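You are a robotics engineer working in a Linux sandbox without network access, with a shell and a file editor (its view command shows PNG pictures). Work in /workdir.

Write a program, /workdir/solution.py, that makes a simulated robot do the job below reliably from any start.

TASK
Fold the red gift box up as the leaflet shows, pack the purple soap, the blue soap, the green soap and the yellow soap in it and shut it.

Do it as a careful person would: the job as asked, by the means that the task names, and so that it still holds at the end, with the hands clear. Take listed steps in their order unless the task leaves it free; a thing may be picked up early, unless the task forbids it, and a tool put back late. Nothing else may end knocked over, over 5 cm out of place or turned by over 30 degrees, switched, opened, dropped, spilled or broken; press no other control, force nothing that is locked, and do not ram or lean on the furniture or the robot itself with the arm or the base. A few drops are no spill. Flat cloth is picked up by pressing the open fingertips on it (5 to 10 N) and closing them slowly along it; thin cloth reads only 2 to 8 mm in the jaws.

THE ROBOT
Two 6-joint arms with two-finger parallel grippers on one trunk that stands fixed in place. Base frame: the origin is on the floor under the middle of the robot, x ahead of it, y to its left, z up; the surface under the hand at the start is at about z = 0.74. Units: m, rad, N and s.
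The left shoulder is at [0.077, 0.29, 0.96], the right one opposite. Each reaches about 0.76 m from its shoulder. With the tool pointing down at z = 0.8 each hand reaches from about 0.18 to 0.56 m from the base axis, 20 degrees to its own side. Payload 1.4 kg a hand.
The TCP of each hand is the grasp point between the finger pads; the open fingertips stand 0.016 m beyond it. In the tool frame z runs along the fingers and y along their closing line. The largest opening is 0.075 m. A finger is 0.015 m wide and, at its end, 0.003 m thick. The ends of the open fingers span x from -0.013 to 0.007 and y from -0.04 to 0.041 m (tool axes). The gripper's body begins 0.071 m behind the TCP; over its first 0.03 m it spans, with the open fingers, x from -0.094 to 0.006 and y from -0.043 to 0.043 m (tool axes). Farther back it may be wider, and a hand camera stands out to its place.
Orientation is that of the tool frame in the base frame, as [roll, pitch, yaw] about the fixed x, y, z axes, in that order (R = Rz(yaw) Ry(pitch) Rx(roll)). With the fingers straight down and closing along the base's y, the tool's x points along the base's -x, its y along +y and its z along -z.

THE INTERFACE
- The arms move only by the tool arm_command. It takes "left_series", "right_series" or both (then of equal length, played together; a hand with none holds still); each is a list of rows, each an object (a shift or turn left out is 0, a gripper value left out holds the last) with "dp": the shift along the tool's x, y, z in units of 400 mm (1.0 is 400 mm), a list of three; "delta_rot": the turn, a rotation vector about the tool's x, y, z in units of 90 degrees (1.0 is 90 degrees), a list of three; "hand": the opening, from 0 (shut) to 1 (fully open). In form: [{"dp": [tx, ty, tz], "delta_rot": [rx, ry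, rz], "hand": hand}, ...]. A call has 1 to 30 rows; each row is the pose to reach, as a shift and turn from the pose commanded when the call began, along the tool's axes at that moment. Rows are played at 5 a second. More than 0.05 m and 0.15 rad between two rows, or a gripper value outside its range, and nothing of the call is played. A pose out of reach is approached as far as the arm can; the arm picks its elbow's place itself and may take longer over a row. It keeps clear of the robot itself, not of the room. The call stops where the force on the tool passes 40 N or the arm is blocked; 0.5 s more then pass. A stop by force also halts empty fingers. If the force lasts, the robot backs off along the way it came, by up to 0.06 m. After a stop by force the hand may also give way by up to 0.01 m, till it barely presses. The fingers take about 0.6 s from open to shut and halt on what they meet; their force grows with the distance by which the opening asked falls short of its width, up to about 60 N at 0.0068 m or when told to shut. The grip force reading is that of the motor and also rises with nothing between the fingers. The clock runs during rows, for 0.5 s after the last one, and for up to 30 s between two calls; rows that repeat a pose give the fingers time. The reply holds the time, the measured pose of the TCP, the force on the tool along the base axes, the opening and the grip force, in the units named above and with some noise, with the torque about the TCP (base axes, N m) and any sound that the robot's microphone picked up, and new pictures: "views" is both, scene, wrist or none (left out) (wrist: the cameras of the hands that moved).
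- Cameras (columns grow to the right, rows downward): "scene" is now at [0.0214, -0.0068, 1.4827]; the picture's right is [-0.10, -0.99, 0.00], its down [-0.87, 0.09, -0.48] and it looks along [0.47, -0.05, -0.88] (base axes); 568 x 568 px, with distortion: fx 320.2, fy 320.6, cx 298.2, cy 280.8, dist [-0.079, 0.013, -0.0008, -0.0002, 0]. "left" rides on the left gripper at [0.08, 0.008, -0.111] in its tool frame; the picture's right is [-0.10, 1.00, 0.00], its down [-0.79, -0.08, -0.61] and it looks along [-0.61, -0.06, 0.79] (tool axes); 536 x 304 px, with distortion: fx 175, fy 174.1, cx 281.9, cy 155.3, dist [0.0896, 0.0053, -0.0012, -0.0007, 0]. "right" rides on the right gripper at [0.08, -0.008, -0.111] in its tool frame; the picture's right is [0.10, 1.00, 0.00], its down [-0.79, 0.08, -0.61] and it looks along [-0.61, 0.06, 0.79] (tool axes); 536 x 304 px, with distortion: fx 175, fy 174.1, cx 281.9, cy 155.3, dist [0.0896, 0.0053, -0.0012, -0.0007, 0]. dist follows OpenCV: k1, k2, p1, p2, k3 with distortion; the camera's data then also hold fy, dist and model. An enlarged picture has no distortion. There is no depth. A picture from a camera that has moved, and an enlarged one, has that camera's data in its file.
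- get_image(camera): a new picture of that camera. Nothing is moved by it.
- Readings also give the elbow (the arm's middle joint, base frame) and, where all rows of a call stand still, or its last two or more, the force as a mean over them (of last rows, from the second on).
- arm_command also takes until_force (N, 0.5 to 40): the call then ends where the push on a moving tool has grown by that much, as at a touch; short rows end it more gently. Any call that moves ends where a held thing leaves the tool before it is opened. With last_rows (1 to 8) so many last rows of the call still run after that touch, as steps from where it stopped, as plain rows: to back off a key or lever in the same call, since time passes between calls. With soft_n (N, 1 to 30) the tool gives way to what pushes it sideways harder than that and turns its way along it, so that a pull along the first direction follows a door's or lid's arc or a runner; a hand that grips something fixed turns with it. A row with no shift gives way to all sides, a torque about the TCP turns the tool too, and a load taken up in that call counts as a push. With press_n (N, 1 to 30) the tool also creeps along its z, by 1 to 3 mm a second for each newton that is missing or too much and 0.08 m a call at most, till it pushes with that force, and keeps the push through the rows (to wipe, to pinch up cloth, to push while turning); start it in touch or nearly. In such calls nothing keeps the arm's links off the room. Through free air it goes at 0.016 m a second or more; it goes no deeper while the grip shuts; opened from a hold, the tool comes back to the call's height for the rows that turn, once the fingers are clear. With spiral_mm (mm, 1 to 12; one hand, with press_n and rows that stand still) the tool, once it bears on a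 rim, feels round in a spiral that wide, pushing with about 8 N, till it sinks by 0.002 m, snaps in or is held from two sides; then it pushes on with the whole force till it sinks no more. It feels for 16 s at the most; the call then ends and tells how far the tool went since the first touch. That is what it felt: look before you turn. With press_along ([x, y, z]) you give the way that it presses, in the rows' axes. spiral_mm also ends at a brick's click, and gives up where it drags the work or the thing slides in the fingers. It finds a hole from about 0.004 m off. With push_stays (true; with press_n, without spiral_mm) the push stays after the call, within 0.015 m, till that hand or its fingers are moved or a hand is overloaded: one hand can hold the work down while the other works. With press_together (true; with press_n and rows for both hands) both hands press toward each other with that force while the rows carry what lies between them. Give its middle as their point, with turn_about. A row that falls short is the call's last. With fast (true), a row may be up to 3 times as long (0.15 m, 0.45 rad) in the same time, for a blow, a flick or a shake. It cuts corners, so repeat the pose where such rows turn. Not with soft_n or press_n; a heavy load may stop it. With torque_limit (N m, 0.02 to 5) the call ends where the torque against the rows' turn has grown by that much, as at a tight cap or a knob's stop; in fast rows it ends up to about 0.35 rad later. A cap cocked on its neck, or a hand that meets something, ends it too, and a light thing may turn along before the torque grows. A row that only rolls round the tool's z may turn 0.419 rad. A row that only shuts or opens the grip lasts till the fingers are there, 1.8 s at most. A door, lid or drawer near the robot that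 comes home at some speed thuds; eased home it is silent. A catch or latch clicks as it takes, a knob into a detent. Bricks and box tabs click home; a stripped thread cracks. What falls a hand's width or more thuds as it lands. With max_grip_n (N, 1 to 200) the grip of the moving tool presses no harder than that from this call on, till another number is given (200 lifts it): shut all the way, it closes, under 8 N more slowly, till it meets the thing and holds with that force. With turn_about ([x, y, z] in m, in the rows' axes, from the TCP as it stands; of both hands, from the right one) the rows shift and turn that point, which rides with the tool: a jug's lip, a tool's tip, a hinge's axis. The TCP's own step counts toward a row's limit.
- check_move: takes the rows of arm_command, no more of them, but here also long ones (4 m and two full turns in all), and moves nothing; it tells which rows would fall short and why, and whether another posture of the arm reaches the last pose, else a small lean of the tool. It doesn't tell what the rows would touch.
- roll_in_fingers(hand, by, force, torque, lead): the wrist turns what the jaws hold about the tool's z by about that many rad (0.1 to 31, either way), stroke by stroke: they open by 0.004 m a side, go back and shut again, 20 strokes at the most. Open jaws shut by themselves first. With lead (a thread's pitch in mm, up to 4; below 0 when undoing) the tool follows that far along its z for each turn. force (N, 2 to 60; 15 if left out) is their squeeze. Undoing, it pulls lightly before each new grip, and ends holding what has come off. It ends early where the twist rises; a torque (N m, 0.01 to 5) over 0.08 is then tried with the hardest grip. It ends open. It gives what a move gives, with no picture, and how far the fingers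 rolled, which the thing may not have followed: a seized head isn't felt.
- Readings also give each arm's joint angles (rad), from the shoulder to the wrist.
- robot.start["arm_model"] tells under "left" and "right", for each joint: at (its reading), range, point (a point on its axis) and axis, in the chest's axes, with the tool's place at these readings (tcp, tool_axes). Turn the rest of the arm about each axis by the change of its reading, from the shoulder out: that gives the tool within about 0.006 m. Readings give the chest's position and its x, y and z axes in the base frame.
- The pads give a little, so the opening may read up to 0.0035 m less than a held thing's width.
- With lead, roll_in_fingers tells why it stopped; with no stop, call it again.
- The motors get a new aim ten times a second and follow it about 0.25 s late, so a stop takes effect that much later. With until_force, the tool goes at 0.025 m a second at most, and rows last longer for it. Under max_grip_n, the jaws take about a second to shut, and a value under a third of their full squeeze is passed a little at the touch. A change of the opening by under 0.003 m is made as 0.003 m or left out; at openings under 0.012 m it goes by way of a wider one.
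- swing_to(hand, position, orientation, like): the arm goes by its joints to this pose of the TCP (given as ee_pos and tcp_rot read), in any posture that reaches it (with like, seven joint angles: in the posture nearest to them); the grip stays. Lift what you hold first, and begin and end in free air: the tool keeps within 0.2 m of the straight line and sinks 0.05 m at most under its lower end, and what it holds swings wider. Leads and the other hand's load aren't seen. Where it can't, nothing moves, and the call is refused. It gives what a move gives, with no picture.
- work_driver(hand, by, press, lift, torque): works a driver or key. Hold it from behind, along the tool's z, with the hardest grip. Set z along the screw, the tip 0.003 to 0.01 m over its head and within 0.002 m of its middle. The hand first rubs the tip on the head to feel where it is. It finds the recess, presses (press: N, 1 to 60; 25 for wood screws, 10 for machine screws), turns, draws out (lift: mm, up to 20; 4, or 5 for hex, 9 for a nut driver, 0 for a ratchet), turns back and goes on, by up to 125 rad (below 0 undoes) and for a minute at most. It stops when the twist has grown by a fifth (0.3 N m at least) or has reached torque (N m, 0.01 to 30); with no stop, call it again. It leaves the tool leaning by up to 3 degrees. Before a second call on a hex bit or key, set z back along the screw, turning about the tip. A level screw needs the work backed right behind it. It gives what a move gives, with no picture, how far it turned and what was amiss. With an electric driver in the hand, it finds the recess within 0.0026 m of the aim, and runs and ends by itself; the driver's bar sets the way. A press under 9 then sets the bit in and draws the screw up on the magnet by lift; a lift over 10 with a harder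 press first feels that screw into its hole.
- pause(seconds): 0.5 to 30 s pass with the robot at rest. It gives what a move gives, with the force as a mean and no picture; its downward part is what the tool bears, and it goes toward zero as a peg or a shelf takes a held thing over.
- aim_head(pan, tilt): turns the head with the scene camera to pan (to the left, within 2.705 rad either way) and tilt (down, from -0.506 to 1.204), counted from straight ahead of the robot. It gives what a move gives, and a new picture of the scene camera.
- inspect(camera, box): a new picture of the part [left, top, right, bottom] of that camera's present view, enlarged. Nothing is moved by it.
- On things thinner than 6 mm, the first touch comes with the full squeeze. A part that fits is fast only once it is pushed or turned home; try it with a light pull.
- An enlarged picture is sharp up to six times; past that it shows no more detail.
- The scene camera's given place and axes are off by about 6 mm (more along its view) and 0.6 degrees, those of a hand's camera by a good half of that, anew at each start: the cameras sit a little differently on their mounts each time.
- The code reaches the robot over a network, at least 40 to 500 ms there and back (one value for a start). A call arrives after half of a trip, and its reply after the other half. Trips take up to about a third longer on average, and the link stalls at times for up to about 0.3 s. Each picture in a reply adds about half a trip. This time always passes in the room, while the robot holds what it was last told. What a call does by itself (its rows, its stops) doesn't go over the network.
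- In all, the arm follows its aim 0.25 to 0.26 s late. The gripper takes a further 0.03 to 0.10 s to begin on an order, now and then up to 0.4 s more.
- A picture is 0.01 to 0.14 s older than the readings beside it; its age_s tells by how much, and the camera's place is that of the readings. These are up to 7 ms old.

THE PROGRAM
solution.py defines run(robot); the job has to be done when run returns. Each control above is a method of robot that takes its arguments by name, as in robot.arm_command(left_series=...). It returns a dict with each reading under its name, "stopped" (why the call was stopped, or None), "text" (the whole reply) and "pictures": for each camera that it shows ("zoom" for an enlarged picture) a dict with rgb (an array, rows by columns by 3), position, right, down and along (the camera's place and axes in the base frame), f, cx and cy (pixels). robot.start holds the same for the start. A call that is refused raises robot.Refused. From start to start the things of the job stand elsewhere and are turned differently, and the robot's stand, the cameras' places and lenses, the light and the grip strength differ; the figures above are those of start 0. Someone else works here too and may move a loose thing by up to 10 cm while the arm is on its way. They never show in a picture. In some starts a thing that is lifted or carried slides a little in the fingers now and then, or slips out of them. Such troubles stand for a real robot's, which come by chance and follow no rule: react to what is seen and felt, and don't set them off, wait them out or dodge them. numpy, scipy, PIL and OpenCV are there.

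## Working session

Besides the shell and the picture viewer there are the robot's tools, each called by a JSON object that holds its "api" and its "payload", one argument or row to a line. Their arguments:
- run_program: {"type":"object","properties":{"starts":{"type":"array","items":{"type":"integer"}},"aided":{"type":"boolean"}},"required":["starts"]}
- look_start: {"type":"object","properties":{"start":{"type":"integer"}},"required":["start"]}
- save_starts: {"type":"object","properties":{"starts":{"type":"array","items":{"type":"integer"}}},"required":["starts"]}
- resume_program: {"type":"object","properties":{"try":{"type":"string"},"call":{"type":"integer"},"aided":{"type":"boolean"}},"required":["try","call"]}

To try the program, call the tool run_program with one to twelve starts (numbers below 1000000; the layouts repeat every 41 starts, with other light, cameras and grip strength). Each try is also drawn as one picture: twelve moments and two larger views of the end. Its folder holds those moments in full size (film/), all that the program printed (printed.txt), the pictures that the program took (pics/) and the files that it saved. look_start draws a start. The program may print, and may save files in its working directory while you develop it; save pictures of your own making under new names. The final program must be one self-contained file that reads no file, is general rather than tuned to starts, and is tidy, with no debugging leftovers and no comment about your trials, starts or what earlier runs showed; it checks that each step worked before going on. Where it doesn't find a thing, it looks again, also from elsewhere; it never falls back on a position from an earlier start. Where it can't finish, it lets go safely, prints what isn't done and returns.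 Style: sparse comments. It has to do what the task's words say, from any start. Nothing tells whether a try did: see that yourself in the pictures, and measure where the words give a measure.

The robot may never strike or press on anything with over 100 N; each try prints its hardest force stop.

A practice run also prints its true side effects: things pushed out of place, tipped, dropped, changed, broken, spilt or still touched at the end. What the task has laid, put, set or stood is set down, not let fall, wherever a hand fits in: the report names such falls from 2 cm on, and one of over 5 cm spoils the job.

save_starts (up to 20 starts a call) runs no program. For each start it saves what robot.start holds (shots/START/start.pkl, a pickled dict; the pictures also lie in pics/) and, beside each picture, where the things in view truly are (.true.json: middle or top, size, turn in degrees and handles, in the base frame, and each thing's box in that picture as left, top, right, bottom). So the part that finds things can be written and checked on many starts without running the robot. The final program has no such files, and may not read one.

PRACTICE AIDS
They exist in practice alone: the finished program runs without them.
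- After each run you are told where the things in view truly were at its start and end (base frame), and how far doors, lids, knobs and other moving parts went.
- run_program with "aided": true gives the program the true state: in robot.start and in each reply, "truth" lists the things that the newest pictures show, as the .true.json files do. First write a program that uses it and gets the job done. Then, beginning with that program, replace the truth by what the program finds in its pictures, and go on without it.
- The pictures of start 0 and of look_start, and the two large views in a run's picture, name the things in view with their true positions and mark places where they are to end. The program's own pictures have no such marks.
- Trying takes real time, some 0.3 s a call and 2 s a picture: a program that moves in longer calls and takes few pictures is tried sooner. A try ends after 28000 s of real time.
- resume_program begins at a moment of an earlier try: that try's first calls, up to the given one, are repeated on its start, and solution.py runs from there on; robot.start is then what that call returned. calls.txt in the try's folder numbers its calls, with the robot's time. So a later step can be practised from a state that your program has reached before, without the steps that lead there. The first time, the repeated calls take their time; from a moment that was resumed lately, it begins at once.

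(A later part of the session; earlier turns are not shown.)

```bash
cd /workdir && cat src/a_math.py src/b_arm.py src/c_box.py src/d_room.py
```

```text
import itertools
import re
from functools import cached_property

import cv2
import numpy as np
from scipy.optimize import approx_fprime, least_squares
from scipy.spatial import cKDTree
from scipy.spatial.transform import Rotation

MM, DEG = 0.001, np.pi / 180
EX, EY, UP = np.eye(3)
TABLE = 0.74


class Failed(Exception):
    pass


class Stopped(Exception):
    pass


def unit(v):
    v = np.asarray(v, float)
    return v / np.linalg.norm(v, axis=-1, keepdims=True)


def dot(a, b):
    return (a * b).sum(-1)


def turn(w):
    w = np.asarray(w, float)
    return Rotation.from_rotvec(w.reshape(-1, 3)).as_matrix().reshape(w.shape + (3,))


def rotvec(R):
    return Rotation.from_matrix(R[..., :3, :3]).as_rotvec()


def pose(p=(0, 0, 0), R=np.eye(3)):
    p, R = np.asarray(p, float), np.asarray(R, float)
    T = np.zeros(np.broadcast_shapes(p.shape[:-1], R.shape[:-2]) + (4, 4))
    T[..., :3, :3], T[..., :3, 3], T[..., 3, 3] = R, p, 1
    return T


def inv(T):
    R = np.swapaxes(T[..., :3, :3], -1, -2)
    return pose(-(R @ T[..., :3, 3:])[..., 0], R)


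def apply(T, P):
    return np.asarray(P, float) @ T[:3, :3].T + T[:3, 3]


def shifted(T, d):
    return pose(T[..., :3, 3] + d, T[..., :3, :3])


def backed(T, d):
    return shifted(T, -d * T[..., :3, 2])


def frame(z, x):
    z = unit(z)
    x = unit(x - z * dot(np.asarray(x, float), z)[..., None])
    return np.stack([x, np.cross(z, x), z + 0 * x], -1)


def gap(A, B):
    """Shift and turn (world axes) that lead from A to B."""
    return np.r_[B[:3, 3] - A[:3, 3], rotvec(B[:3, :3] @ A[:3, :3].T)]


def nudged(T, d):
    return pose(T[:3, 3] + d[:3], turn(d[3:]) @ T[:3, :3])


def between(A, B, step=0.04, swing=0.13):
    d = gap(A, B)
    n = max(1, int(np.ceil(max(np.linalg.norm(d[:3]) / step, np.linalg.norm(d[3:]) / swing))))
    return [nudged(A, d * i / n) for i in range(1, n + 1)]


def wrap(a, period=2 * np.pi):
    return (a + period / 2) % period - period / 2


def every(*choices):
    return np.array(list(itertools.product(*choices)), float).T


# A hand's pose is that of the point between its fingertips.
SIDE = {"left": 1.0, "right": -1.0}
OTHER = {"left": "right", "right": "left"}
TIP = pose([-0.003, 0, 0.016])
WRIST = np.array([-0.0408, 0, -0.1824])
LOW = np.array([-2.583, -1.536, 0.035, -1.536, 0.035, -2.059])
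HIGH = np.array([3.019, 2.059, 3.054, 1.536, 3.107, 2.059])
UPPER, FORE, NECK, KINK, JAWS = 0.264, 0.2522, 0.074, 0.2402, 0.075
UNSEEN_GIVE = np.array([0.3, 0.3, 0.3, 0.14, 0.12, 0.1])
STIFFNESS = np.array([280, 320, 260, 13.5, 13, 10]) / (1 + UNSEEN_GIVE)

# Spheres (x, y, z, radius) that fill a finger and the rest of the hand.
FINGER = MM * np.array([
    [5, 1.5, -2, 2], [-5, 1.5, -2, 2], [5, 3, -15, 3], [-6, 3, -15, 3], [-18, 3, -15, 3], [3, 6, -30, 6],
    [-14, 5, -30, 5], [-31, 5, -30, 5], [0, 11, -48, 9], [-25, 10, -48, 9], [-48, 8, -48, 8],
    [-2, 16, -66, 11], [-30, 16, -66, 11], [-58, 14, -66, 11], [-80, 12, -75, 11]])
PALM = MM * np.array([[x, y, -100, 18] for x in (-6, -41, -76) for y in (-28, 0, 28)]
                     + [[-41, 0, -135, 36], [83, 0, -127, 17], [55, 0, -135, 8], [28, 0, -140, 8]])
LINK_RADII = MM * np.array([40, 36, 30, 36, 46, 38, 38, 40, 42, 48, 44, 44, 44, 60])
N_FINGERS = 2 * len(FINGER)
N_HAND = N_FINGERS + len(PALM)
RADII = np.r_[FINGER[:, 3], FINGER[:, 3], PALM[:, 3], LINK_RADII]
ENDS = np.flatnonzero(np.tile(FINGER[:, 2] > -0.02, 2))


def links(hand, q):
    """The hand's pose and the places of shoulder, elbow, fourth joint and wrist."""
    s = SIDE[hand]
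    q = np.asarray(q, float)
    a, b, c, d, e, f = (q[..., i, None] for i in range(6))
    out = np.cos(a) * EX - s * np.sin(a) * EY
    across = np.cross(UP, out)

    def bent(angle):
        return out * np.sin(angle) + UP * np.cos(angle)

    shoulder = [0.06, 0.3 * s, 0.96] + 0.02 * out
    elbow = shoulder + UPPER * bent(b)
    fourth = elbow + FORE * bent(b + c - KINK)
    u = bent(b + c + d)
    wrist = fourth + NECK * u
    z = u * np.sin(e) - s * across * np.cos(e)
    x = np.cross(across, u)
    x = x * np.cos(f) - s * np.cross(z, x) * np.sin(f)
    R = np.stack([x, np.cross(z, x), z], -1)
    return pose(wrist - R @ WRIST, R), shoulder, elbow, fourth, wrist


def joints(hand, T):
    s = SIDE[hand]
    R = T[..., :3, :3]
    d = T[..., :3, 3] + R @ WRIST - [0.06, 0.3 * s, 0.96]
    out = unit(d * [1, 1, 0])
    across, x, z = np.cross(UP, out), R[..., 0], R[..., 2]
    pitch = np.arctan2(dot(z, out), z[..., 2]) % (2 * np.pi)
    u = out * np.sin(pitch)[..., None] + UP * np.cos(pitch)[..., None]
    x0 = np.cross(across, u)
    e = d - NECK * u - 0.02 * out
    reach = np.linalg.norm(e, axis=-1)
    bend = np.arccos(np.clip((reach ** 2 - UPPER ** 2 - FORE ** 2) / (2 * UPPER * FORE), -1, 1))
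    second = np.arctan2(dot(e, out), e[..., 2]) - np.arctan2(FORE * np.sin(bend), UPPER + FORE * np.cos(bend))
    return np.stack([-s * np.arctan2(out[..., 1], out[..., 0]), second, bend + KINK, pitch - second - bend - KINK,
                     np.pi / 2 + s * np.arcsin(np.clip(dot(z, across), -1, 1)),
                     -s * np.arctan2(dot(np.cross(x0, x), z), dot(x0, x))], -1)


def leeway(q):
    """How far a posture is from the joints' limits and from full stretch, in about millimetres."""
    room = np.minimum(q - LOW - [0, 0, 0, 0, 0.2, 0], HIGH - q - [0, 0, 0, 0, 0.2, 0]).min(-1)
    reach = np.sqrt(UPPER ** 2 + FORE ** 2 + 2 * UPPER * FORE * np.cos(np.maximum(q[..., 2] - KINK, 0)))
    return np.minimum(room * 80, (UPPER + FORE - 0.007 - reach) * 640)


def give(hand, q, load):
    """How far the soft joints yield when the fingertips exert this force and torque."""
    T, shoulder, elbow, fourth, wrist = links(hand, q)
    s = SIDE[hand]
    foot = np.array([0.06, 0.3 * s, 0.96])
    across = np.cross(UP, unit(shoulder - foot))
    axes = -s * UP, across, across, across, s * np.cross(unit(wrist - fourth), across), -s * T[..., :3, 2]
    return np.stack([dot(axis, np.cross(T[..., :3, 3] - point, load[..., :3]) + load[..., 3:])
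                     for axis, point in zip(axes, (foot, shoulder, elbow, fourth, wrist, wrist))], -1) / STIFFNESS


def hand_spheres(T, opening):
    sideways = np.r_[np.ones(len(FINGER)), -np.ones(len(FINGER)), np.zeros(len(PALM))][:, None] * EY
    P = np.r_[FINGER[:, :3], FINGER[:, :3] * [1, -1, 1], PALM[:, :3]]
    P = P + sideways * np.asarray(opening)[..., None, None] / 2
    return P @ np.swapaxes(T[..., :3, :3], -1, -2) + T[..., None, :3, 3]


def spheres(hand, q, opening):
    T, shoulder, elbow, fourth, wrist = links(hand, q)
    motor = unit(np.cross(wrist - fourth, np.cross(UP, shoulder - [0.06, 0.3 * SIDE[hand], 0])))
    arm = [wrist + 0.078 * motor, wrist + 0.04 * motor, wrist, (wrist + fourth) / 2]
    arm += [fourth + (elbow - fourth) * t for t in (0, 0.2, 0.4, 0.6, 0.8)]
    arm += [elbow + (shoulder - elbow) * t for t in (0, 0.25, 0.5, 0.75, 1)]
    return np.concatenate([hand_spheres(T, opening), np.stack(arm, -2)], -2)


class Arm:
    """Where an arm truly is for its readings; learnt from what its camera sees."""
    SPREAD = np.r_[0.02, 0.02, 0.02, 0.05, 0.04, 0.04, [0.003] * 3, [0.007] * 3, 0.008, 0.008, 0.003]

    def __init__(self, hand, start):
        self.hand = hand
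        self.errors = np.zeros(len(self.SPREAD))
        self.mount = inv(self.read(start)) @ camera_pose(start["pictures"][hand])
        self.views = []

    def read(self, reply):
        R = Rotation.from_euler("xyz", reply[self.hand + "_tcp_rot"]).as_matrix()
        return pose(reply[self.hand + "_ee_pos"], R) @ TIP

    def slack(self, q, errors):
        pitch = q[..., 1:4].sum(-1, keepdims=True)
        return errors[:6] + np.sin(pitch) * [0, 0, 0.003, 0.012, 0, 0]

    def true(self, T, errors=None):
        errors = self.errors if errors is None else errors
        q = joints(self.hand, T)
        off = T[..., :3, 3] - links(self.hand, q)[0][..., :3, 3]
        return shifted(links(self.hand, q + self.slack(q, errors))[0], errors[12:15] + off)

    def solve(self, T):
        return joints(self.hand, shifted(T, -self.errors[12:15]))

    def asked(self, q):
        return q - self.slack(q, self.errors)

    def order(self, T):
        return links(self.hand, self.asked(self.solve(T)))[0]

    def at(self, q):
        return shifted(links(self.hand, q)[0], self.errors[12:15])

    def camera(self, T, errors=None):
        errors = self.errors if errors is None else errors
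        return self.true(T, errors) @ nudged(self.mount, errors[6:12])

    def learn(self, reading, seen):
        self.views.append((reading, seen))
        readings, seen = (np.array(v) for v in zip(*self.views))
        tip = inv(self.mount)

        def misfit(errors):
            A, B = self.camera(readings, errors) @ tip, seen @ tip
            turned = rotvec(A[:, :3, :3] @ np.swapaxes(B[:, :3, :3], 1, 2))
            return np.r_[(A - B)[:, :3, 3].ravel() / 0.0013, turned.ravel() / 0.005, errors / self.SPREAD]

        self.errors = least_squares(misfit, self.errors, loss="soft_l1", f_scale=2, x_scale=self.SPREAD).x


# The blank in mm: x to its right side, y to the lid. Each panel has a parent, the middle of its crease,
# the way from there to its free edge, and an outline.
def mirrored(half):
    return half + [(-x, y) for x, y in half[::-1]]


PANELS = {
    "base": (None, (0, 0), (1, 0), mirrored([(91.5, -86.5), (91.5, 86.5)])),
    "front": ("base", (0, -86.5), (0, -1), mirrored([(91.5, -86.5), (91.5, -134.6)])),
    "rim": ("front", (0, -134.6), (0, -1), mirrored([(88.5, -134.6), (88.5, -141.4)])),
    "inner": ("rim", (0, -141.4), (0, -1),
              mirrored([(88.5, -141.4), (85.5, -186), (68, -186), (66, -189), (34, -189), (32, -186)])),
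    "back": ("base", (0, 86.5), (0, 1), mirrored([(91.5, 86.5), (91.5, 134.5)])),
    "lid": ("back", (0, 134.5), (0, 1), mirrored([(87, 134.5), (87, 297.7)])),
    "flap": ("lid", (0, 297.7), (0, 1), mirrored([(82, 297.7), (71, 336.5)]))}
for _mark, _s in (("+", 1), ("-", -1)):
    for _name, _parent, _crease, _way, _outline in (
            ("side", "base", (91.5, 0), (1, 0), [(91.5, -83.2), (139.7, -83.2), (139.7, 83.2), (91.5, 83.2)]),
            ("front ear", "side" + _mark, (116, -83.2), (0, -1),
             [(94.5, -83.2), (94.5, -141.7), (128, -141.7), (138, -121.5), (138, -83.2)]),
            ("back ear", "side" + _mark, (116, 83.2), (0, 1),
             [(94.5, 83.2), (94.5, 139.7), (128, 139.7), (138, 119.5), (138, 83.2)]),
            ("wing", "lid", (87, 216), (1, 0),
             [(87, 143), (96, 145.5), (106, 152), (116, 165), (127, 184), (127, 276), (87, 290)])):
        PANELS[_name + _mark] = (_parent, (_s * _crease[0], _crease[1]), (_s * _way[0], _way[1]),
                                 [(_s * x, y) for x, y in _outline])
HALF_CARD = 1.5 * MM
FLAT, OUTLINE, EXTENT = {}, {}, {}
for _name, (_parent, _crease, _way, _outline) in PANELS.items():
    FLAT[_name] = pose(MM * np.r_[_crease, 0], frame(UP, np.r_[_way, 0.0]))
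    _P = apply(inv(FLAT[_name]), MM * np.c_[_outline, np.zeros(len(_outline))])
    OUTLINE[_name] = _P if np.cross(_P, np.roll(_P, -1, 0))[:, 2].sum() > 0 else _P[::-1]
    EXTENT[_name] = pose((_P.max(0) + _P.min(0)) / 2), (_P.max(0) - _P.min(0)) / 2 + HALF_CARD * UP
CREASES = [name for name in PANELS if name != "base"]
JOINT = {name: inv(FLAT[PANELS[name][0]]) @ FLAT[name] for name in CREASES}


def hinge(degrees):
    c, s = np.cos(degrees * DEG), np.sin(degrees * DEG)
    return np.array([[c, 0, -s, 0], [0, 1, 0, 0], [s, 0, c, 0], [0, 0, 0, 1]])


def lying(x, y, yaw):
    return pose([x, y, TABLE + HALF_CARD], turn([0, 0, yaw]))


HOME = lying(0, 0, 0)


class Box:
    """The base's pose and each crease's angle in degrees."""

    def __init__(self, T, angles=None):
        self.T = T
        self.angles = dict(angles or dict.fromkeys(CREASES, 0.0))

    def but(self, angles=(), T=None):
        return Box(self.T if T is None else T, {**self.angles, **dict(angles)})

    @cached_property
    def frames(self):
        F = {"base": self.T}
        for name in CREASES:
            F[name] = F[PANELS[name][0]] @ JOINT[name] @ hinge(self.angles[name])
        return F

    def point(self, x, y, z):
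        return apply(self.T, MM * np.array([x, y, z - 1.5]))

    def blocks(self, without=()):
        return [(F @ EXTENT[name][0], EXTENT[name][1]) for name, F in self.frames.items() if name not in without]

    def corners(self):
        return np.concatenate([apply(F, OUTLINE[name]) for name, F in self.frames.items()])

    @property
    def place(self):
        """The move along the table that takes a box from HOME to here."""
        return self.T @ inv(HOME)

    @property
    def yaw(self):
        return np.arctan2(self.T[1, 0], self.T[0, 0])


SOAP = MM * np.array([68, 44, 21])
TOP = pose([0, 0, TABLE - 0.1]), np.array([2, 2, 0.1])
PLATE = pose([0.054, 0, 0.815]), np.array([0.114, 0.41, 0.042])
MOUNTS = [(pose([0.06, y, 0.9]), np.array([0.05, 0.05, 0.06])) for y in (-0.3, 0.3)]
ROBOT_BLOCKS = [PLATE, (pose([0, 0, 0.8]), np.array([0.045, 0.045, 0.75]))] + MOUNTS


def distances(P, blocks):
    """Signed distance of each point to the nearest block."""
    points = P.reshape(-1, 3).T
    near = np.ones(points.shape[1])
    for T, half in blocks:
        x, y, z = np.abs(T[:3, :3].T @ points - (T[:3, 3] @ T[:3, :3])[:, None]) - half[:, None]
        outside = np.sqrt(np.maximum(x, 0) ** 2 + np.maximum(y, 0) ** 2 + np.maximum(z, 0) ** 2)
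        near = np.minimum(near, outside + np.minimum(np.maximum(np.maximum(x, y), z), 0))
    return near.reshape(P.shape[:-1])


def apart(P, radii, Q, others):
    d = dot(P, P)[..., None] + dot(Q, Q)[..., None, :] - 2 * P @ np.swapaxes(Q, -1, -2)
    return (np.sqrt(np.maximum(d, 0)) - radii[:, None] - others).min((-1, -2))


def off_things(P, blocks, touching):
    """Room between a hand or arm and these blocks. With touching, the fingertips may meet them."""
    spare = distances(P, blocks) - RADII[:P.shape[-2]]
    spare[..., N_FINGERS:] -= 0.006
    if touching:
        spare[..., ENDS] = 1
    return spare.min(-1)


def off_itself(P):
    body = (distances(P[..., :-4, :], ROBOT_BLOCKS) - RADII[:-4] - 0.006).min(-1)
    return np.minimum(body, apart(P[..., :N_HAND, :], RADII[:N_HAND], P[..., -7:, :], RADII[-7:]) - 0.005)


def off_arm(P, other):
    return apart(P, RADII, other, RADII) - 0.008


class Room:
    """What the arms have to keep clear of. The edge's x axis points onto the table."""

    def __init__(self):
        self.edge, self.deep, self.ends = None, None, None
        self.fixtures, self.leaflet = [], []
        self.soaps = {}

    def depth(self, P):
        """How far these points are from falling off the table."""
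        x, y, _ = np.moveaxis(apply(inv(self.edge), P), -1, 0)
        return np.minimum.reduce([x, self.deep - x, y - self.ends[0], self.ends[1] - y])

    def soap_blocks(self, without=()):
        return [(T, SOAP / 2) for name, T in self.soaps.items() if name not in without]

    def off_fixtures(self, P):
        return (distances(P, self.fixtures) - RADII - 0.015).min(-1)

    def clearance(self, P, box=None, others=(), without=(), touching=False):
        things = [TOP] + (box.blocks(without) if box else []) + self.soap_blocks(without)
        return np.minimum.reduce([off_things(P, things, touching), self.off_fixtures(P), off_itself(P)]
                                 + [off_arm(P, other) for other in others])


def find_way(start, goal, spare, margin, rng):
    """A list of postures from start to goal between which nothing is in the way, or None."""
    margin = min(margin, spare(np.array([start, goal])).min() - 0.001)

    def free(a, b):
        steps = int(np.abs((b - a) * [1, 1, 0.7, 0.6, 0.5, 0.3]).max() / 0.02) + 2
        return (spare(np.linspace(a, b, steps)) > margin).all()

    low = np.maximum(np.minimum(start, goal) - 0.7, LOW + 0.1)
    high = np.minimum(np.maximum(start, goal) + 0.7, HIGH - 0.1)
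    low[2], low[4], high[4] = max(low[2], 0.6), max(low[4], 0.35), min(high[4], 2.8)
    if free(start, goal):
        return [start, goal]
    trees = [[[start]], [[goal]]]
    for attempt in range(500):
        mine, theirs = trees[attempt % 2], trees[1 - attempt % 2]
        aim = rng.uniform(low, high)
        way = min(mine, key=lambda w: np.linalg.norm(w[-1] - aim))
        aim = way[-1] + (aim - way[-1]) * min(1, rng.uniform(0.2, 0.8) / np.linalg.norm(aim - way[-1]))
        if not free(way[-1], aim):
            continue
        mine.append(way + [aim])
        back = min(theirs, key=lambda w: np.linalg.norm(w[-1] - aim))
        if free(aim, back[-1]):
            way = (way + [aim] + back[::-1])[::-1 if attempt % 2 else 1]
            short = way[:1]
            while len(way) > 1:
                way = way[next(i for i in range(len(way) - 1, 0, -1) if i == 1 or free(way[0], way[i])):]
                short.append(way[0])
            return short
    return None
```

```bash
cd /workdir && cat src/g_rig.py src/i_plan.py src/j_eyes.py
```

```text
class Rig:
    """Moves the hands to true poses and keeps them clear of the room."""

    def __init__(self, robot):
        self.robot, self.reply = robot, robot.start
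        self.arm = {hand: Arm(hand, robot.start) for hand in SIDE}
        self.asked = {hand: self.arm[hand].read(robot.start) for hand in SIDE}
        self.opening = {hand: robot.start[hand + "_opening"] for hand in SIDE}
        self.trim = {hand: np.zeros(3) for hand in SIDE}
        self.room, self.box, self.clicks = Room(), None, 0
        self.white = {camera: white_of(picture) for camera, picture in robot.start["pictures"].items()}
        self.scene, self.skew, self.last_look = None, np.eye(4), None
        self.rng = np.random.default_rng(0)

    def call(self, name, **arguments):
        reply = getattr(self.robot, name)(**arguments)
        if "left_ee_pos" in reply:
            self.reply = reply
        self.clicks += reply["text"].count("click")
        return reply

    def where(self, hand):
        """A load bends the joints further than their readings show."""
        arm = self.arm[hand]
        read = arm.read(self.reply)
        bent = joints(hand, self.asked[hand]) - joints(hand, read)
        return arm.at(arm.solve(arm.true(read)) - UNSEEN_GIVE * bent)

    def aim(self, hand):
        return shifted(self.arm[hand].true(self.asked[hand]), -self.trim[hand])

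    def posture(self, hand):
        return self.arm[hand].solve(self.where(hand))

    def width(self, hand):
        return self.reply[hand + "_opening"]

    def body(self, hand):
        return spheres(hand, self.posture(hand), self.width(hand))

    def balls(self):
        return np.concatenate([np.c_[self.body(hand), RADII] for hand in SIDE])

    def loaded(self, hand, T, force, torque=(0, 0, 0)):
        """The pose to ask for so that the soft arm, standing at T, exerts this force and torque."""
        q = self.arm[hand].solve(T)
        return self.arm[hand].at(q + give(hand, q, np.concatenate(np.broadcast_arrays(force, torque), -1)))

    def force_for(self, hand, T, shift):
        """The change of force that moves the fingertips so far."""
        return np.linalg.solve((self.loaded(hand, T, 0.1 * np.eye(3)) - self.loaded(hand, T, 0 * UP))[:, :3, 3], 0.1 * shift)

    def rows(self, hand, steps):
        start, out = self.asked[hand] @ inv(TIP), []
        for T, opening in steps:
            step = inv(start) @ T @ inv(TIP)
            out.append({"dp": (step[:3, 3] / 0.4).tolist(), "delta_rot": (rotvec(step) / (np.pi / 2)).tolist(),
                        "hand": float(np.clip(opening / JAWS, 0, 1))})
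        return out

    def play(self, paths, **options):
        """Plays lists of poses, or of (pose, opening), for one hand or both. Tells whether all went through."""
        steps = {hand: [(self.asked[hand], self.opening[hand])] for hand in paths}
        for row in zip(*paths.values()):
            goals = {hand: item if isinstance(item, tuple) else (item, steps[hand][-1][1])
                     for hand, item in zip(paths, row)}
            ways = {hand: gap(steps[hand][-1][0], self.arm[hand].order(shifted(T, self.trim[hand])))
                    for hand, (T, _) in goals.items()}
            n = int(max(max(np.linalg.norm(d[:3]) / 0.046, np.linalg.norm(d[3:]) / 0.145) for d in ways.values())) + 1
            for hand, d in ways.items():
                steps[hand] += [(nudged(steps[hand][-1][0], d * (i + 1) / n), goals[hand][1]) for i in range(n)]
        first, tries = 1, 0
        while first < max(map(len, steps.values())):
            part = {hand: steps[hand][first:first + 30] for hand in paths}
            leads = {hand: between(self.asked[hand], part[hand][0][0], 0.047, 0.147) for hand in paths}
            extra = max(map(len, leads.values())) - 1
            for hand in paths:
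                lead = [leads[hand][min(i, len(leads[hand]) - 1)] for i in range(extra)]
                part[hand] = ([(T, part[hand][0][1]) for T in lead] + part[hand])[:30]
            reply = self.call("arm_command", **{h + "_series": self.rows(h, part[h]) for h in paths}, **options)
            cut = reply["stopped"] or "out of reach" in reply["text"] or "now the measured" in reply["text"]
            for hand in paths:
                self.asked[hand], self.opening[hand] = part[hand][-1]
                if cut:
                    self.asked[hand] = self.arm[hand].read(reply)
            slip = re.search(r"row (\d+) [^\n]*held thing left", reply["text"])
            if slip and tries < 4:
                first, tries = first + max(0, int(slip[1]) - 1 - extra), tries + 1
            elif cut:
                return False
            else:
                first += 30 - extra
        return True

    def move(self, hand, T, opening=None, step=0.04, rest=0, **options):
        opening = self.opening[hand] if opening is None else opening
        path = between(self.aim(hand), T, step, min(step * 5, 0.14)) + [T] * rest
        return self.play({hand: [(T, opening) for T in path]}, **options)

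    def merit(self, hand, poses, opening, box=None, alone=False, without=(), touching=False):
        """Millimetres of room to spare for each pose."""
        q = self.arm[hand].solve(poses)
        merit = leeway(self.arm[hand].asked(q))
        able = merit > 0
        if not able.any():
            return merit
        others = [] if alone else [self.body(OTHER[hand])]
        spare = self.room.clearance(spheres(hand, q[able], opening), box or self.box, others, without, touching)
        merit[able] = np.minimum(merit[able], spare / MM)
        return merit

    def travel(self, hand, T, opening=None):
        """Goes to T by a clear way, and notes how far the arm sags there."""
        opening = self.opening[hand] if opening is None else opening
        arm, other = self.arm[hand], self.body(OTHER[hand])
        widest = max(opening, self.width(hand))
        start, goal = arm.solve(self.aim(hand)), arm.solve(T)

        def spare(q):
            P = spheres(hand, q, widest)
            ahead = dot(P[:, N_HAND + 2] - P[:, -1], unit(P[:, -1] - [0.06, 0.3 * SIDE[hand], 0.96]))
            return np.minimum(self.room.clearance(P, self.box, [other]), ahead - 0.06)

        for margin in (0.02, 0.008, 0.0):
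            way = find_way(start, goal, spare, margin, self.rng)
            if way:
                break
        else:
            raise Failed(f"there is no clear way for the {hand} hand")
        path = []
        for a, b in zip(way, way[1:]):
            poses = arm.at(np.linspace(a, b, 80))
            last = poses[0]
            for this, following in zip(poses, poses[1:]):
                d = gap(last, following)
                if np.linalg.norm(d[:3]) > 0.045 or np.linalg.norm(d[3:]) > 0.14:
                    path.append(this)
                    last = this
            path.append(poses[-1])
        self.trim[hand] *= UP
        arrived = self.play({hand: [(pose, opening) for pose in path]})
        if arrived:
            self.trim[hand] = np.clip(self.trim[hand] + (T - self.where(hand))[:3, 3], -0.012, 0.012) * UP
        return arrived

    def stand_aside(self, *hands):
        """Takes the hands where they hide least of the work from the head's camera."""
        sights = np.concatenate([self.box.corners()] + [np.tile(T[:3, 3], (5, 1)) for T in self.room.soaps.values()])
        for hand in hands or sorted(SIDE, key=lambda hand: -self.where(hand)[2, 3]):
            way, reach, z = every(np.arange(-10, 100, 15) * DEG, (0.16, 0.22, 0.28), (0.95, 1.02, 1.09))
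            out = np.c_[np.cos(way), SIDE[hand] * np.sin(way), 0 * way]
            poses = pose([0.06, 0.3 * SIDE[hand], 0] + out * reach[:, None] + UP * z[:, None], frame(-UP, -out))
            q = self.arm[hand].solve(poses)
            hides = [hidden(self.scene.T[:3, 3], sights, np.c_[P, RADII + 0.03]).mean() for P in spheres(hand, q, JAWS)]
            merit = self.merit(hand, poses, JAWS)
            value = np.minimum(merit, 15) - 200 * (merit < 2) - 100 * np.array(hides) - 9 * (np.abs(way) < 0.3)
            best = np.argmax(value - 4 * np.abs(q - self.posture(hand)).max(1))
            if np.abs(q[best] - self.posture(hand)).max() > 0.1:
                self.travel(hand, poses[best])

    def back_off(self, *hands):
        """Lets go and lifts the hands straight up from wherever they have got to."""
        for hand in hands:
            T = self.where(hand)
            opening = min(JAWS, self.width(hand) + 0.012) if self.width(hand) > 0.002 else 0
            self.play({hand: [(T, opening)] * 3 + [shifted(backed(T, d), 2 * d * UP) for d in (0.005, 0.012, 0.02)]},
                      max_grip_n=200)
AMPLE, GOOD = 15, 5
BULK = np.r_[N_FINGERS - 4, N_FINGERS + np.array([1, 7, 9, 10]), N_HAND + np.array([0, 2, 4, 6])]


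def loads_at(place, loads):
    return np.concatenate([loads[..., :3] @ place[:3, :3].T, loads[..., 3:] @ place[:3, :3].T], -1)


def in_reach(rig, hand, path, place, steps):
    """The ways of a path that the hand can reach: their numbers, merits, postures and postures to ask for."""
    arm = rig.arm[hand]
    poses = place @ path.poses[:, steps]
    q = arm.solve(poses)
    off_edge = np.where(poses[..., 2, 3] < TABLE + 0.012, rig.room.depth(poses[..., :3, 3]) / MM - 8, 99)
    merit = np.minimum(path.spare, np.minimum(leeway(arm.asked(q)), off_edge).min(1))
    ways = np.flatnonzero(merit > 0)
    q = q[ways]
    asked = q + give(hand, q, loads_at(place, path.loads[ways][:, steps]))
    strain = np.linalg.norm((arm.at(asked) - poses[ways])[..., :3, 3], axis=-1)
    return ways, np.minimum(merit[ways], np.minimum(leeway(arm.asked(asked)), (0.095 - strain) * 500).min(1)), q, asked


def in_the_clear(rig, hand, path, place, steps, most, soaps, moving=()):
    """The best of those ways, rated also for what the arm might run into, with their spheres."""
    ways, merit, q, asked = in_reach(rig, hand, path, place, steps)
    wrist = links(hand, q)[0] @ np.r_[WRIST, 1]
    near = np.minimum(distances(wrist[..., :3], rig.room.fixtures + ROBOT_BLOCKS).min(1) / MM - 40, merit)
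    best = np.argsort(-np.minimum(near, AMPLE) - 0.3 * path.liking[ways])[:most]
    best = best[near[best] > 0]
    ways, merit = ways[best], merit[best]
    true, asked = (spheres(hand, p[best], path.openings[steps]) for p in (q, asked))
    spare = np.minimum.reduce([rig.room.off_fixtures(true), off_itself(true), off_itself(asked) + 0.003])
    if soaps:
        spare = np.minimum(spare, 2 * off_things(true, soaps, False))
    for i, step in enumerate(steps):
        arm = true[:, i, N_HAND:] - place[:3, 3]
        blocks = [TOP] + path.boxes[step].blocks(moving)
        spare[:, i] = np.minimum(spare[:, i], (distances(arm @ place[:3, :3], blocks) - LINK_RADII - 0.008).min(-1))
    merit = np.minimum(merit, spare.min(1) / MM)
    return tuple(v[merit > 0] for v in (ways, merit, true, asked))


def box_fits(room, corners, place):
    """Millimetres between the box and the fixtures, or by which it is safely on the table."""
    clear = distances(apply(place, corners), room.fixtures + ROBOT_BLOCKS[1:]).min() / MM
    return min(clear, room.depth(place[:3, 3]) / MM - 75)


def best_pair(liking, merit, arms, i, j, rounds):
    """Of the pairs of ways i and j, the best once the room between the arms is counted in."""
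    (true_a, asked_a), (true_b, asked_b) = arms
    merit = np.minimum(merit, apart(asked_a[:, :, BULK][i], RADII[BULK], asked_b[:, :, BULK][j], RADII[BULK]).min(1) / MM - 11)
    order = np.argsort(-(merit + liking))
    order, best = order[merit[order] > 0], (-9, 0)
    for k in np.array_split(order[:20 * rounds], rounds):
        if not len(k) or merit[k[0]] + liking[k[0]] < best[0] + 1:
            break
        for P, Q, margin in ((true_a, true_b, 8), (asked_a, asked_b, 5)):
            merit[k] = np.minimum(merit[k], apart(P[i[k]], RADII, Q[j[k]], RADII).min(1) / MM - margin)
        best = max(best, max(zip(np.where(merit[k] > 0, merit[k] + liking[k], -9), k)))
    return best


def best_way(rig, job, place, soaps=(), thorough=False):
    """Score, working hand, and the numbers of its way and of the helper's."""
    best = (-9, None, 0, 0)
    limit = min(AMPLE, box_fits(rig.room, job.corners, place))
    steps = np.union1d(spaced(len(job.work.boxes), 24), job.keys) if thorough else job.keys
    care = 3 if thorough else 1
    for hand in SIDE if limit > 0 else ():
        a, merit_a, *arm_a = in_the_clear(rig, hand, job.work, place, steps, 30 * care, soaps, job.moving)
        if not len(a) or (np.minimum(merit_a, limit) + job.work.liking[a]).max() < best[0]:
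            continue
        b, merit_b, *arm_b = in_the_clear(rig, OTHER[hand], job.helper, place, steps, 80 * care, soaps)
        i, j = np.nonzero(np.abs(job.work.line[a, None] - job.helper.line[b]) < 0.025)
        liking = job.work.liking[a[i]] + job.helper.liking[b[j]]
        merit = np.minimum(np.minimum(merit_a[i], merit_b[j]), limit)
        keep = np.argsort(-(merit + liking))[:900 * care]
        i, j = i[keep], j[keep]
        score, k = best_pair(liking[keep], merit[keep], (arm_a, arm_b), i, j, 4 * care ** 2)
        if score > best[0]:
            best = (score, hand, a[i[k]], b[j[k]])
    return best


def places_around(room, box, turnable):
    """Places for the box on a grid over the table, and what it costs to get there."""
    start = apply(inv(room.edge), box.T[:3, 3])
    square = np.arctan2(-room.edge[1, 0], -room.edge[0, 0])
    square += np.pi * (abs(wrap(box.yaw - square)) > np.pi / 2)
    yaws = square + np.arange(-45, 46, 11.25) * DEG if turnable else [box.yaw]
    depth, along, yaw = every(np.arange(0.095, 0.31, 0.025), start[1] + np.arange(-8, 9) * 0.045, yaws)
    places = pose(apply(room.edge, np.c_[depth, along, 0 * depth]) * [1, 1, 0], turn(yaw[:, None] * UP))
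    cost = np.hypot(depth - start[0], along - start[1]) / 0.06 + np.abs(wrap(yaw - box.yaw)) / 0.5
    near = np.linalg.norm(places[:, :2, 3] - [0.25, 0], axis=1) < 0.48
    return places[near], cost[near]


def find_place(rig, jobs, box, soaps=(), allowed=None):
    """The place that suits the next job, and as many as can be of those after it."""
    places, cost = places_around(rig.room, box, can_turn(box))
    value = np.full(len(places), -99.0)
    for k in np.argsort(cost):
        if cost[k] > 10 + 3 * min(len(jobs) - 1, 3) - value.max():
            break
        if allowed and not allowed(places[k]):
            continue
        score = best_way(rig, jobs[0], places[k], soaps)[0]
        value[k] = min(score, 10) - cost[k] - 20 * (score < 0)
        for job in jobs[1:4] if score > 4 and value[k] + 9 > value.max() else ():
            if best_way(rig, job, places[k], soaps)[0] < GOOD + 1:
                break
            value[k] += 3
    best = (-99, None)
    for k in np.argsort(-value)[:12]:
        if value[k] < max(best[0], -25):
            break
        quick, sure = (min(best_way(rig, jobs[0], places[k], soaps, thorough)[0], 10) for thorough in (False, True))
        if sure > 0 and value[k] + sure - quick > best[0]:
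            best = (value[k] + sure - quick, places[k])
    return best[1]


def can_turn(box):
    return any(55 < box.angles[name] < 110 for name in ("side+", "side-"))
def view_of(rig, camera, picture=None):
    picture = picture or rig.call("get_image", camera=camera)["pictures"][camera]
    T = rig.arm[camera].camera(rig.arm[camera].read(rig.reply)) if camera in SIDE else camera_pose(picture) @ rig.skew
    return View(picture, T, rig.white[camera], rig.balls()).cover(*rig.room.leaflet)


def close_view(rig, P):
    """An enlarged picture of these points from the head's camera."""
    pixels = rig.scene.project(P)
    low, high = pixels.min(0), pixels.max(0)
    half = np.clip((high - low).max() / 2 + 18, 48, rig.scene.size.min() / 2)
    middle = np.clip((low + high) / 2, half, rig.scene.size - half)
    reply = rig.call("inspect", camera="scene", box=np.r_[middle - half, middle + half].astype(int).tolist())
    return view_of(rig, "scene", reply["pictures"]["zoom"])


def survey(rig):
    """Finds the blank, the table and the leaflet, and sets the head's camera right by the blank."""
    for hand in SIDE:
        for way in (rig.posture(hand)[0], -1.4):
            rig.travel(hand, rig.arm[hand].at([way, -0.45, 1.8, 1.42, np.pi / 2, 0]))
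    pan, tilt = rig.robot.start["head pan, tilt"]
    for swing in (0, 0.45, -0.45, 0.9, -0.9):
        if swing:
            rig.call("aim_head", pan=pan + swing, tilt=tilt)
        rig.scene = view_of(rig, "scene")
        match = red_in(rig.scene)
        box = fit_box(match, search_box(rig.scene, Box(HOME), np.arange(72) * 5 * DEG), {}, (8, 4, 2, 1))
        if match.misfit(match.drawings(box)) < 0.3:
            break
    else:
        raise Failed("the red gift box is not to be seen")
    view = close_view(rig, box.corners())
    rig.skew = inv(view.T) @ fit_camera(view, box, 0.008, 0.01, (4, 2, 1, 1))[0]
    rig.box, rig.scene.T, room = box, rig.scene.T @ rig.skew, rig.room
    foot = find_leaflet(rig.scene, box, room, find_table(rig.scene, box, room))
    room.leaflet = [leaflet_block(foot, 0.02)]
    room.fixtures = [leaflet_block(foot, 0.2), (room.edge @ pose([room.deep + 0.1, 0, 0]), np.array([0.1, 2, 2]))]


def see_box(rig, earlier=()):
    """Looks where the box is now, and how the panels stand whose earlier angles are given."""
    for attempt in range(3):
        rig.stand_aside()
        before = rig.box
        framed = np.r_[before.corners(), before.but(earlier).corners()]
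        view = close_view(rig, framed)
        rig.last_look = framed, view.red + 1 - view.free
        rig.box, misfit = find_box(view.cover(*rig.room.soap_blocks()), before, earlier)
        if misfit > 0.45:
            rig.box = search_box(view_of(rig, "scene"), before, np.arange(72) * 5 * DEG)
        if np.abs(gap(before.T, rig.box.T)[:2]).max() < 0.025:
            return


def box_still_there(rig):
    """Whether no red shows where the last look at the box found none."""
    framed, red = rig.last_look
    new = (close_view(rig, framed).red > 0.8) & (cv2.dilate(np.float32(red), np.ones((5, 5))) < 0.3)
    return cv2.morphologyEx(np.uint8(new), cv2.MORPH_OPEN, np.ones((3, 3))).sum() < 150


def views_of_soaps(rig, missing):
    """Views that may show the missing soaps: where they were last, the whole table, and then from the hands."""
    room = rig.room
    if room.soaps:
        yield close_view(rig, np.concatenate([block_points(T, SOAP) for T in room.soaps.values()]))
    unseen = PLAN[::8, ::8].reshape(-1, 3)
    unseen = unseen[(room.depth(unseen) > 0) & (distances(unseen, room.fixtures) > 0.02)]
    for hand in (None, "left", "right", "left", "right"):
        if hand:
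            spots = np.array([room.soaps[name][:3, 3] for name in missing if name in room.soaps] or unseen)
            poses, share = looks_at(rig, hand, spots, [0.35, 0, TABLE + 0.17], [0.25, 0.5, 0.06])
            if not len(poses) or not rig.travel(hand, poses[np.argmax(share + rig.rng.uniform(0, 0.2, len(share)))], JAWS):
                continue
            yield view_of(rig, hand)
            rig.stand_aside(hand)
        view = view_of(rig, "scene")
        spots = [T[:3, 3] for T, _ in (find_soap(view, name, rig.box, room) for name in missing) if T is not None]
        if spots:
            yield close_view(rig, np.concatenate([block_points(pose(p), SOAP) for p in spots]))


def see_soaps(rig):
    missing, best = set(HUES), {}
    for count, view in enumerate(views_of_soaps(rig, missing)):
        view.cover(*[block for block in rig.box.blocks() if block[0][2, 3] > TABLE + 0.012 and abs(block[0][2, 2]) < 0.9])
        for name in sorted(missing):
            T, misfit = find_soap(view, name, rig.box, rig.room)
            if misfit < best.get(name, np.inf):
                rig.room.soaps[name], best[name] = T, misfit
            if best.get(name, np.inf) < 0.12 + 0.3 * count:
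                missing.remove(name)
        if not missing:
            break
    if missing - set(best):
        raise Failed(f"the {min(missing - set(best))} soap is not to be seen")


def look(rig, earlier=()):
    see_box(rig, earlier)
    see_soaps(rig)


def soap_offset(rig, name, hand):
    """The small move that takes the soap from where it was seen to where the hand's camera has it; or None."""
    T = rig.room.soaps[name]
    seen, misfit = find_soap(view_of(rig, hand), name, rig.box, rig.room, T[:3, 3])
    if seen is None or np.linalg.norm(gap(T, seen)[:2]) > 0.022:
        return None
    d = gap(T, seen)
    return slid(T, [*d[:2], wrap(d[5], np.pi)]) @ inv(T) if misfit < 0.12 else np.eye(4)


def looks_at(rig, hand, P, middle, spread):
    """Free poses of a hand over the table, and the share of these points that its camera takes in from each."""
    arm, view = rig.arm[hand], view_of(rig, hand)
    poses = pose(middle + rig.rng.uniform(-1, 1, (2500, 3)) * spread, leaning(rig.rng, 2500, 50))
    poses = poses[rig.merit(hand, poses, JAWS) > 20]
    pixels = np.array([view.project(P, T @ arm.mount) for T in poses]).reshape(len(poses), len(P), 2)
    return poses, (view.inside(pixels) & ~((pixels[..., 1] > 130) & (np.abs(pixels[..., 0] - 280) < 140))).mean(1)


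def viewpoints(rig, hand, count):
    """Postures as unlike each other as can be from which the hand's camera sees much of the blank."""
    poses, share = looks_at(rig, hand, rim_of(rig.box), rig.box.point(0, 0, 120), [0.16, 0.2, 0.05])
    poses = poses[share > min(0.45, 0.7 * share.max())]
    Q = rig.arm[hand].solve(poses)
    chosen = [np.argmin(np.abs(Q - rig.posture(hand)).max(1))]
    while len(chosen) < count:
        chosen.append(np.argmax(np.linalg.norm((Q[:, None] - Q[chosen]) * [2, 2, 1, 1, 1, 0.6], axis=-1).min(1)))
    tour = chosen[:1]
    while len(tour) < len(set(chosen)):
        tour.append(min(set(chosen) - set(tour), key=lambda k: np.abs(Q[k] - Q[tour[-1]]).max()))
    return poses[tour]


def calibrate(rig, hand):
    """Learns an arm's errors from how its camera sees the blank."""
    arm = rig.arm[hand]
    for attempt in range(3):
        arm.views, arm.errors = [], 0 * arm.errors
        for T in viewpoints(rig, hand, 10):
            rig.travel(hand, T, JAWS)
            view = view_of(rig, hand).cover(*rig.room.soap_blocks())
            seen, doubt = fit_camera(view, rig.box, 0.015, 0.06, (16, 16, 8, 8, 4, 2))
            if doubt < 0.002:
                arm.learn(arm.read(rig.reply), seen)
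        rig.stand_aside(hand)
        if not box_still_there(rig):
            look(rig)
        elif len(arm.views) > 4:
            return
    raise Failed(f"the {hand} hand's camera does not show the blank well")
```

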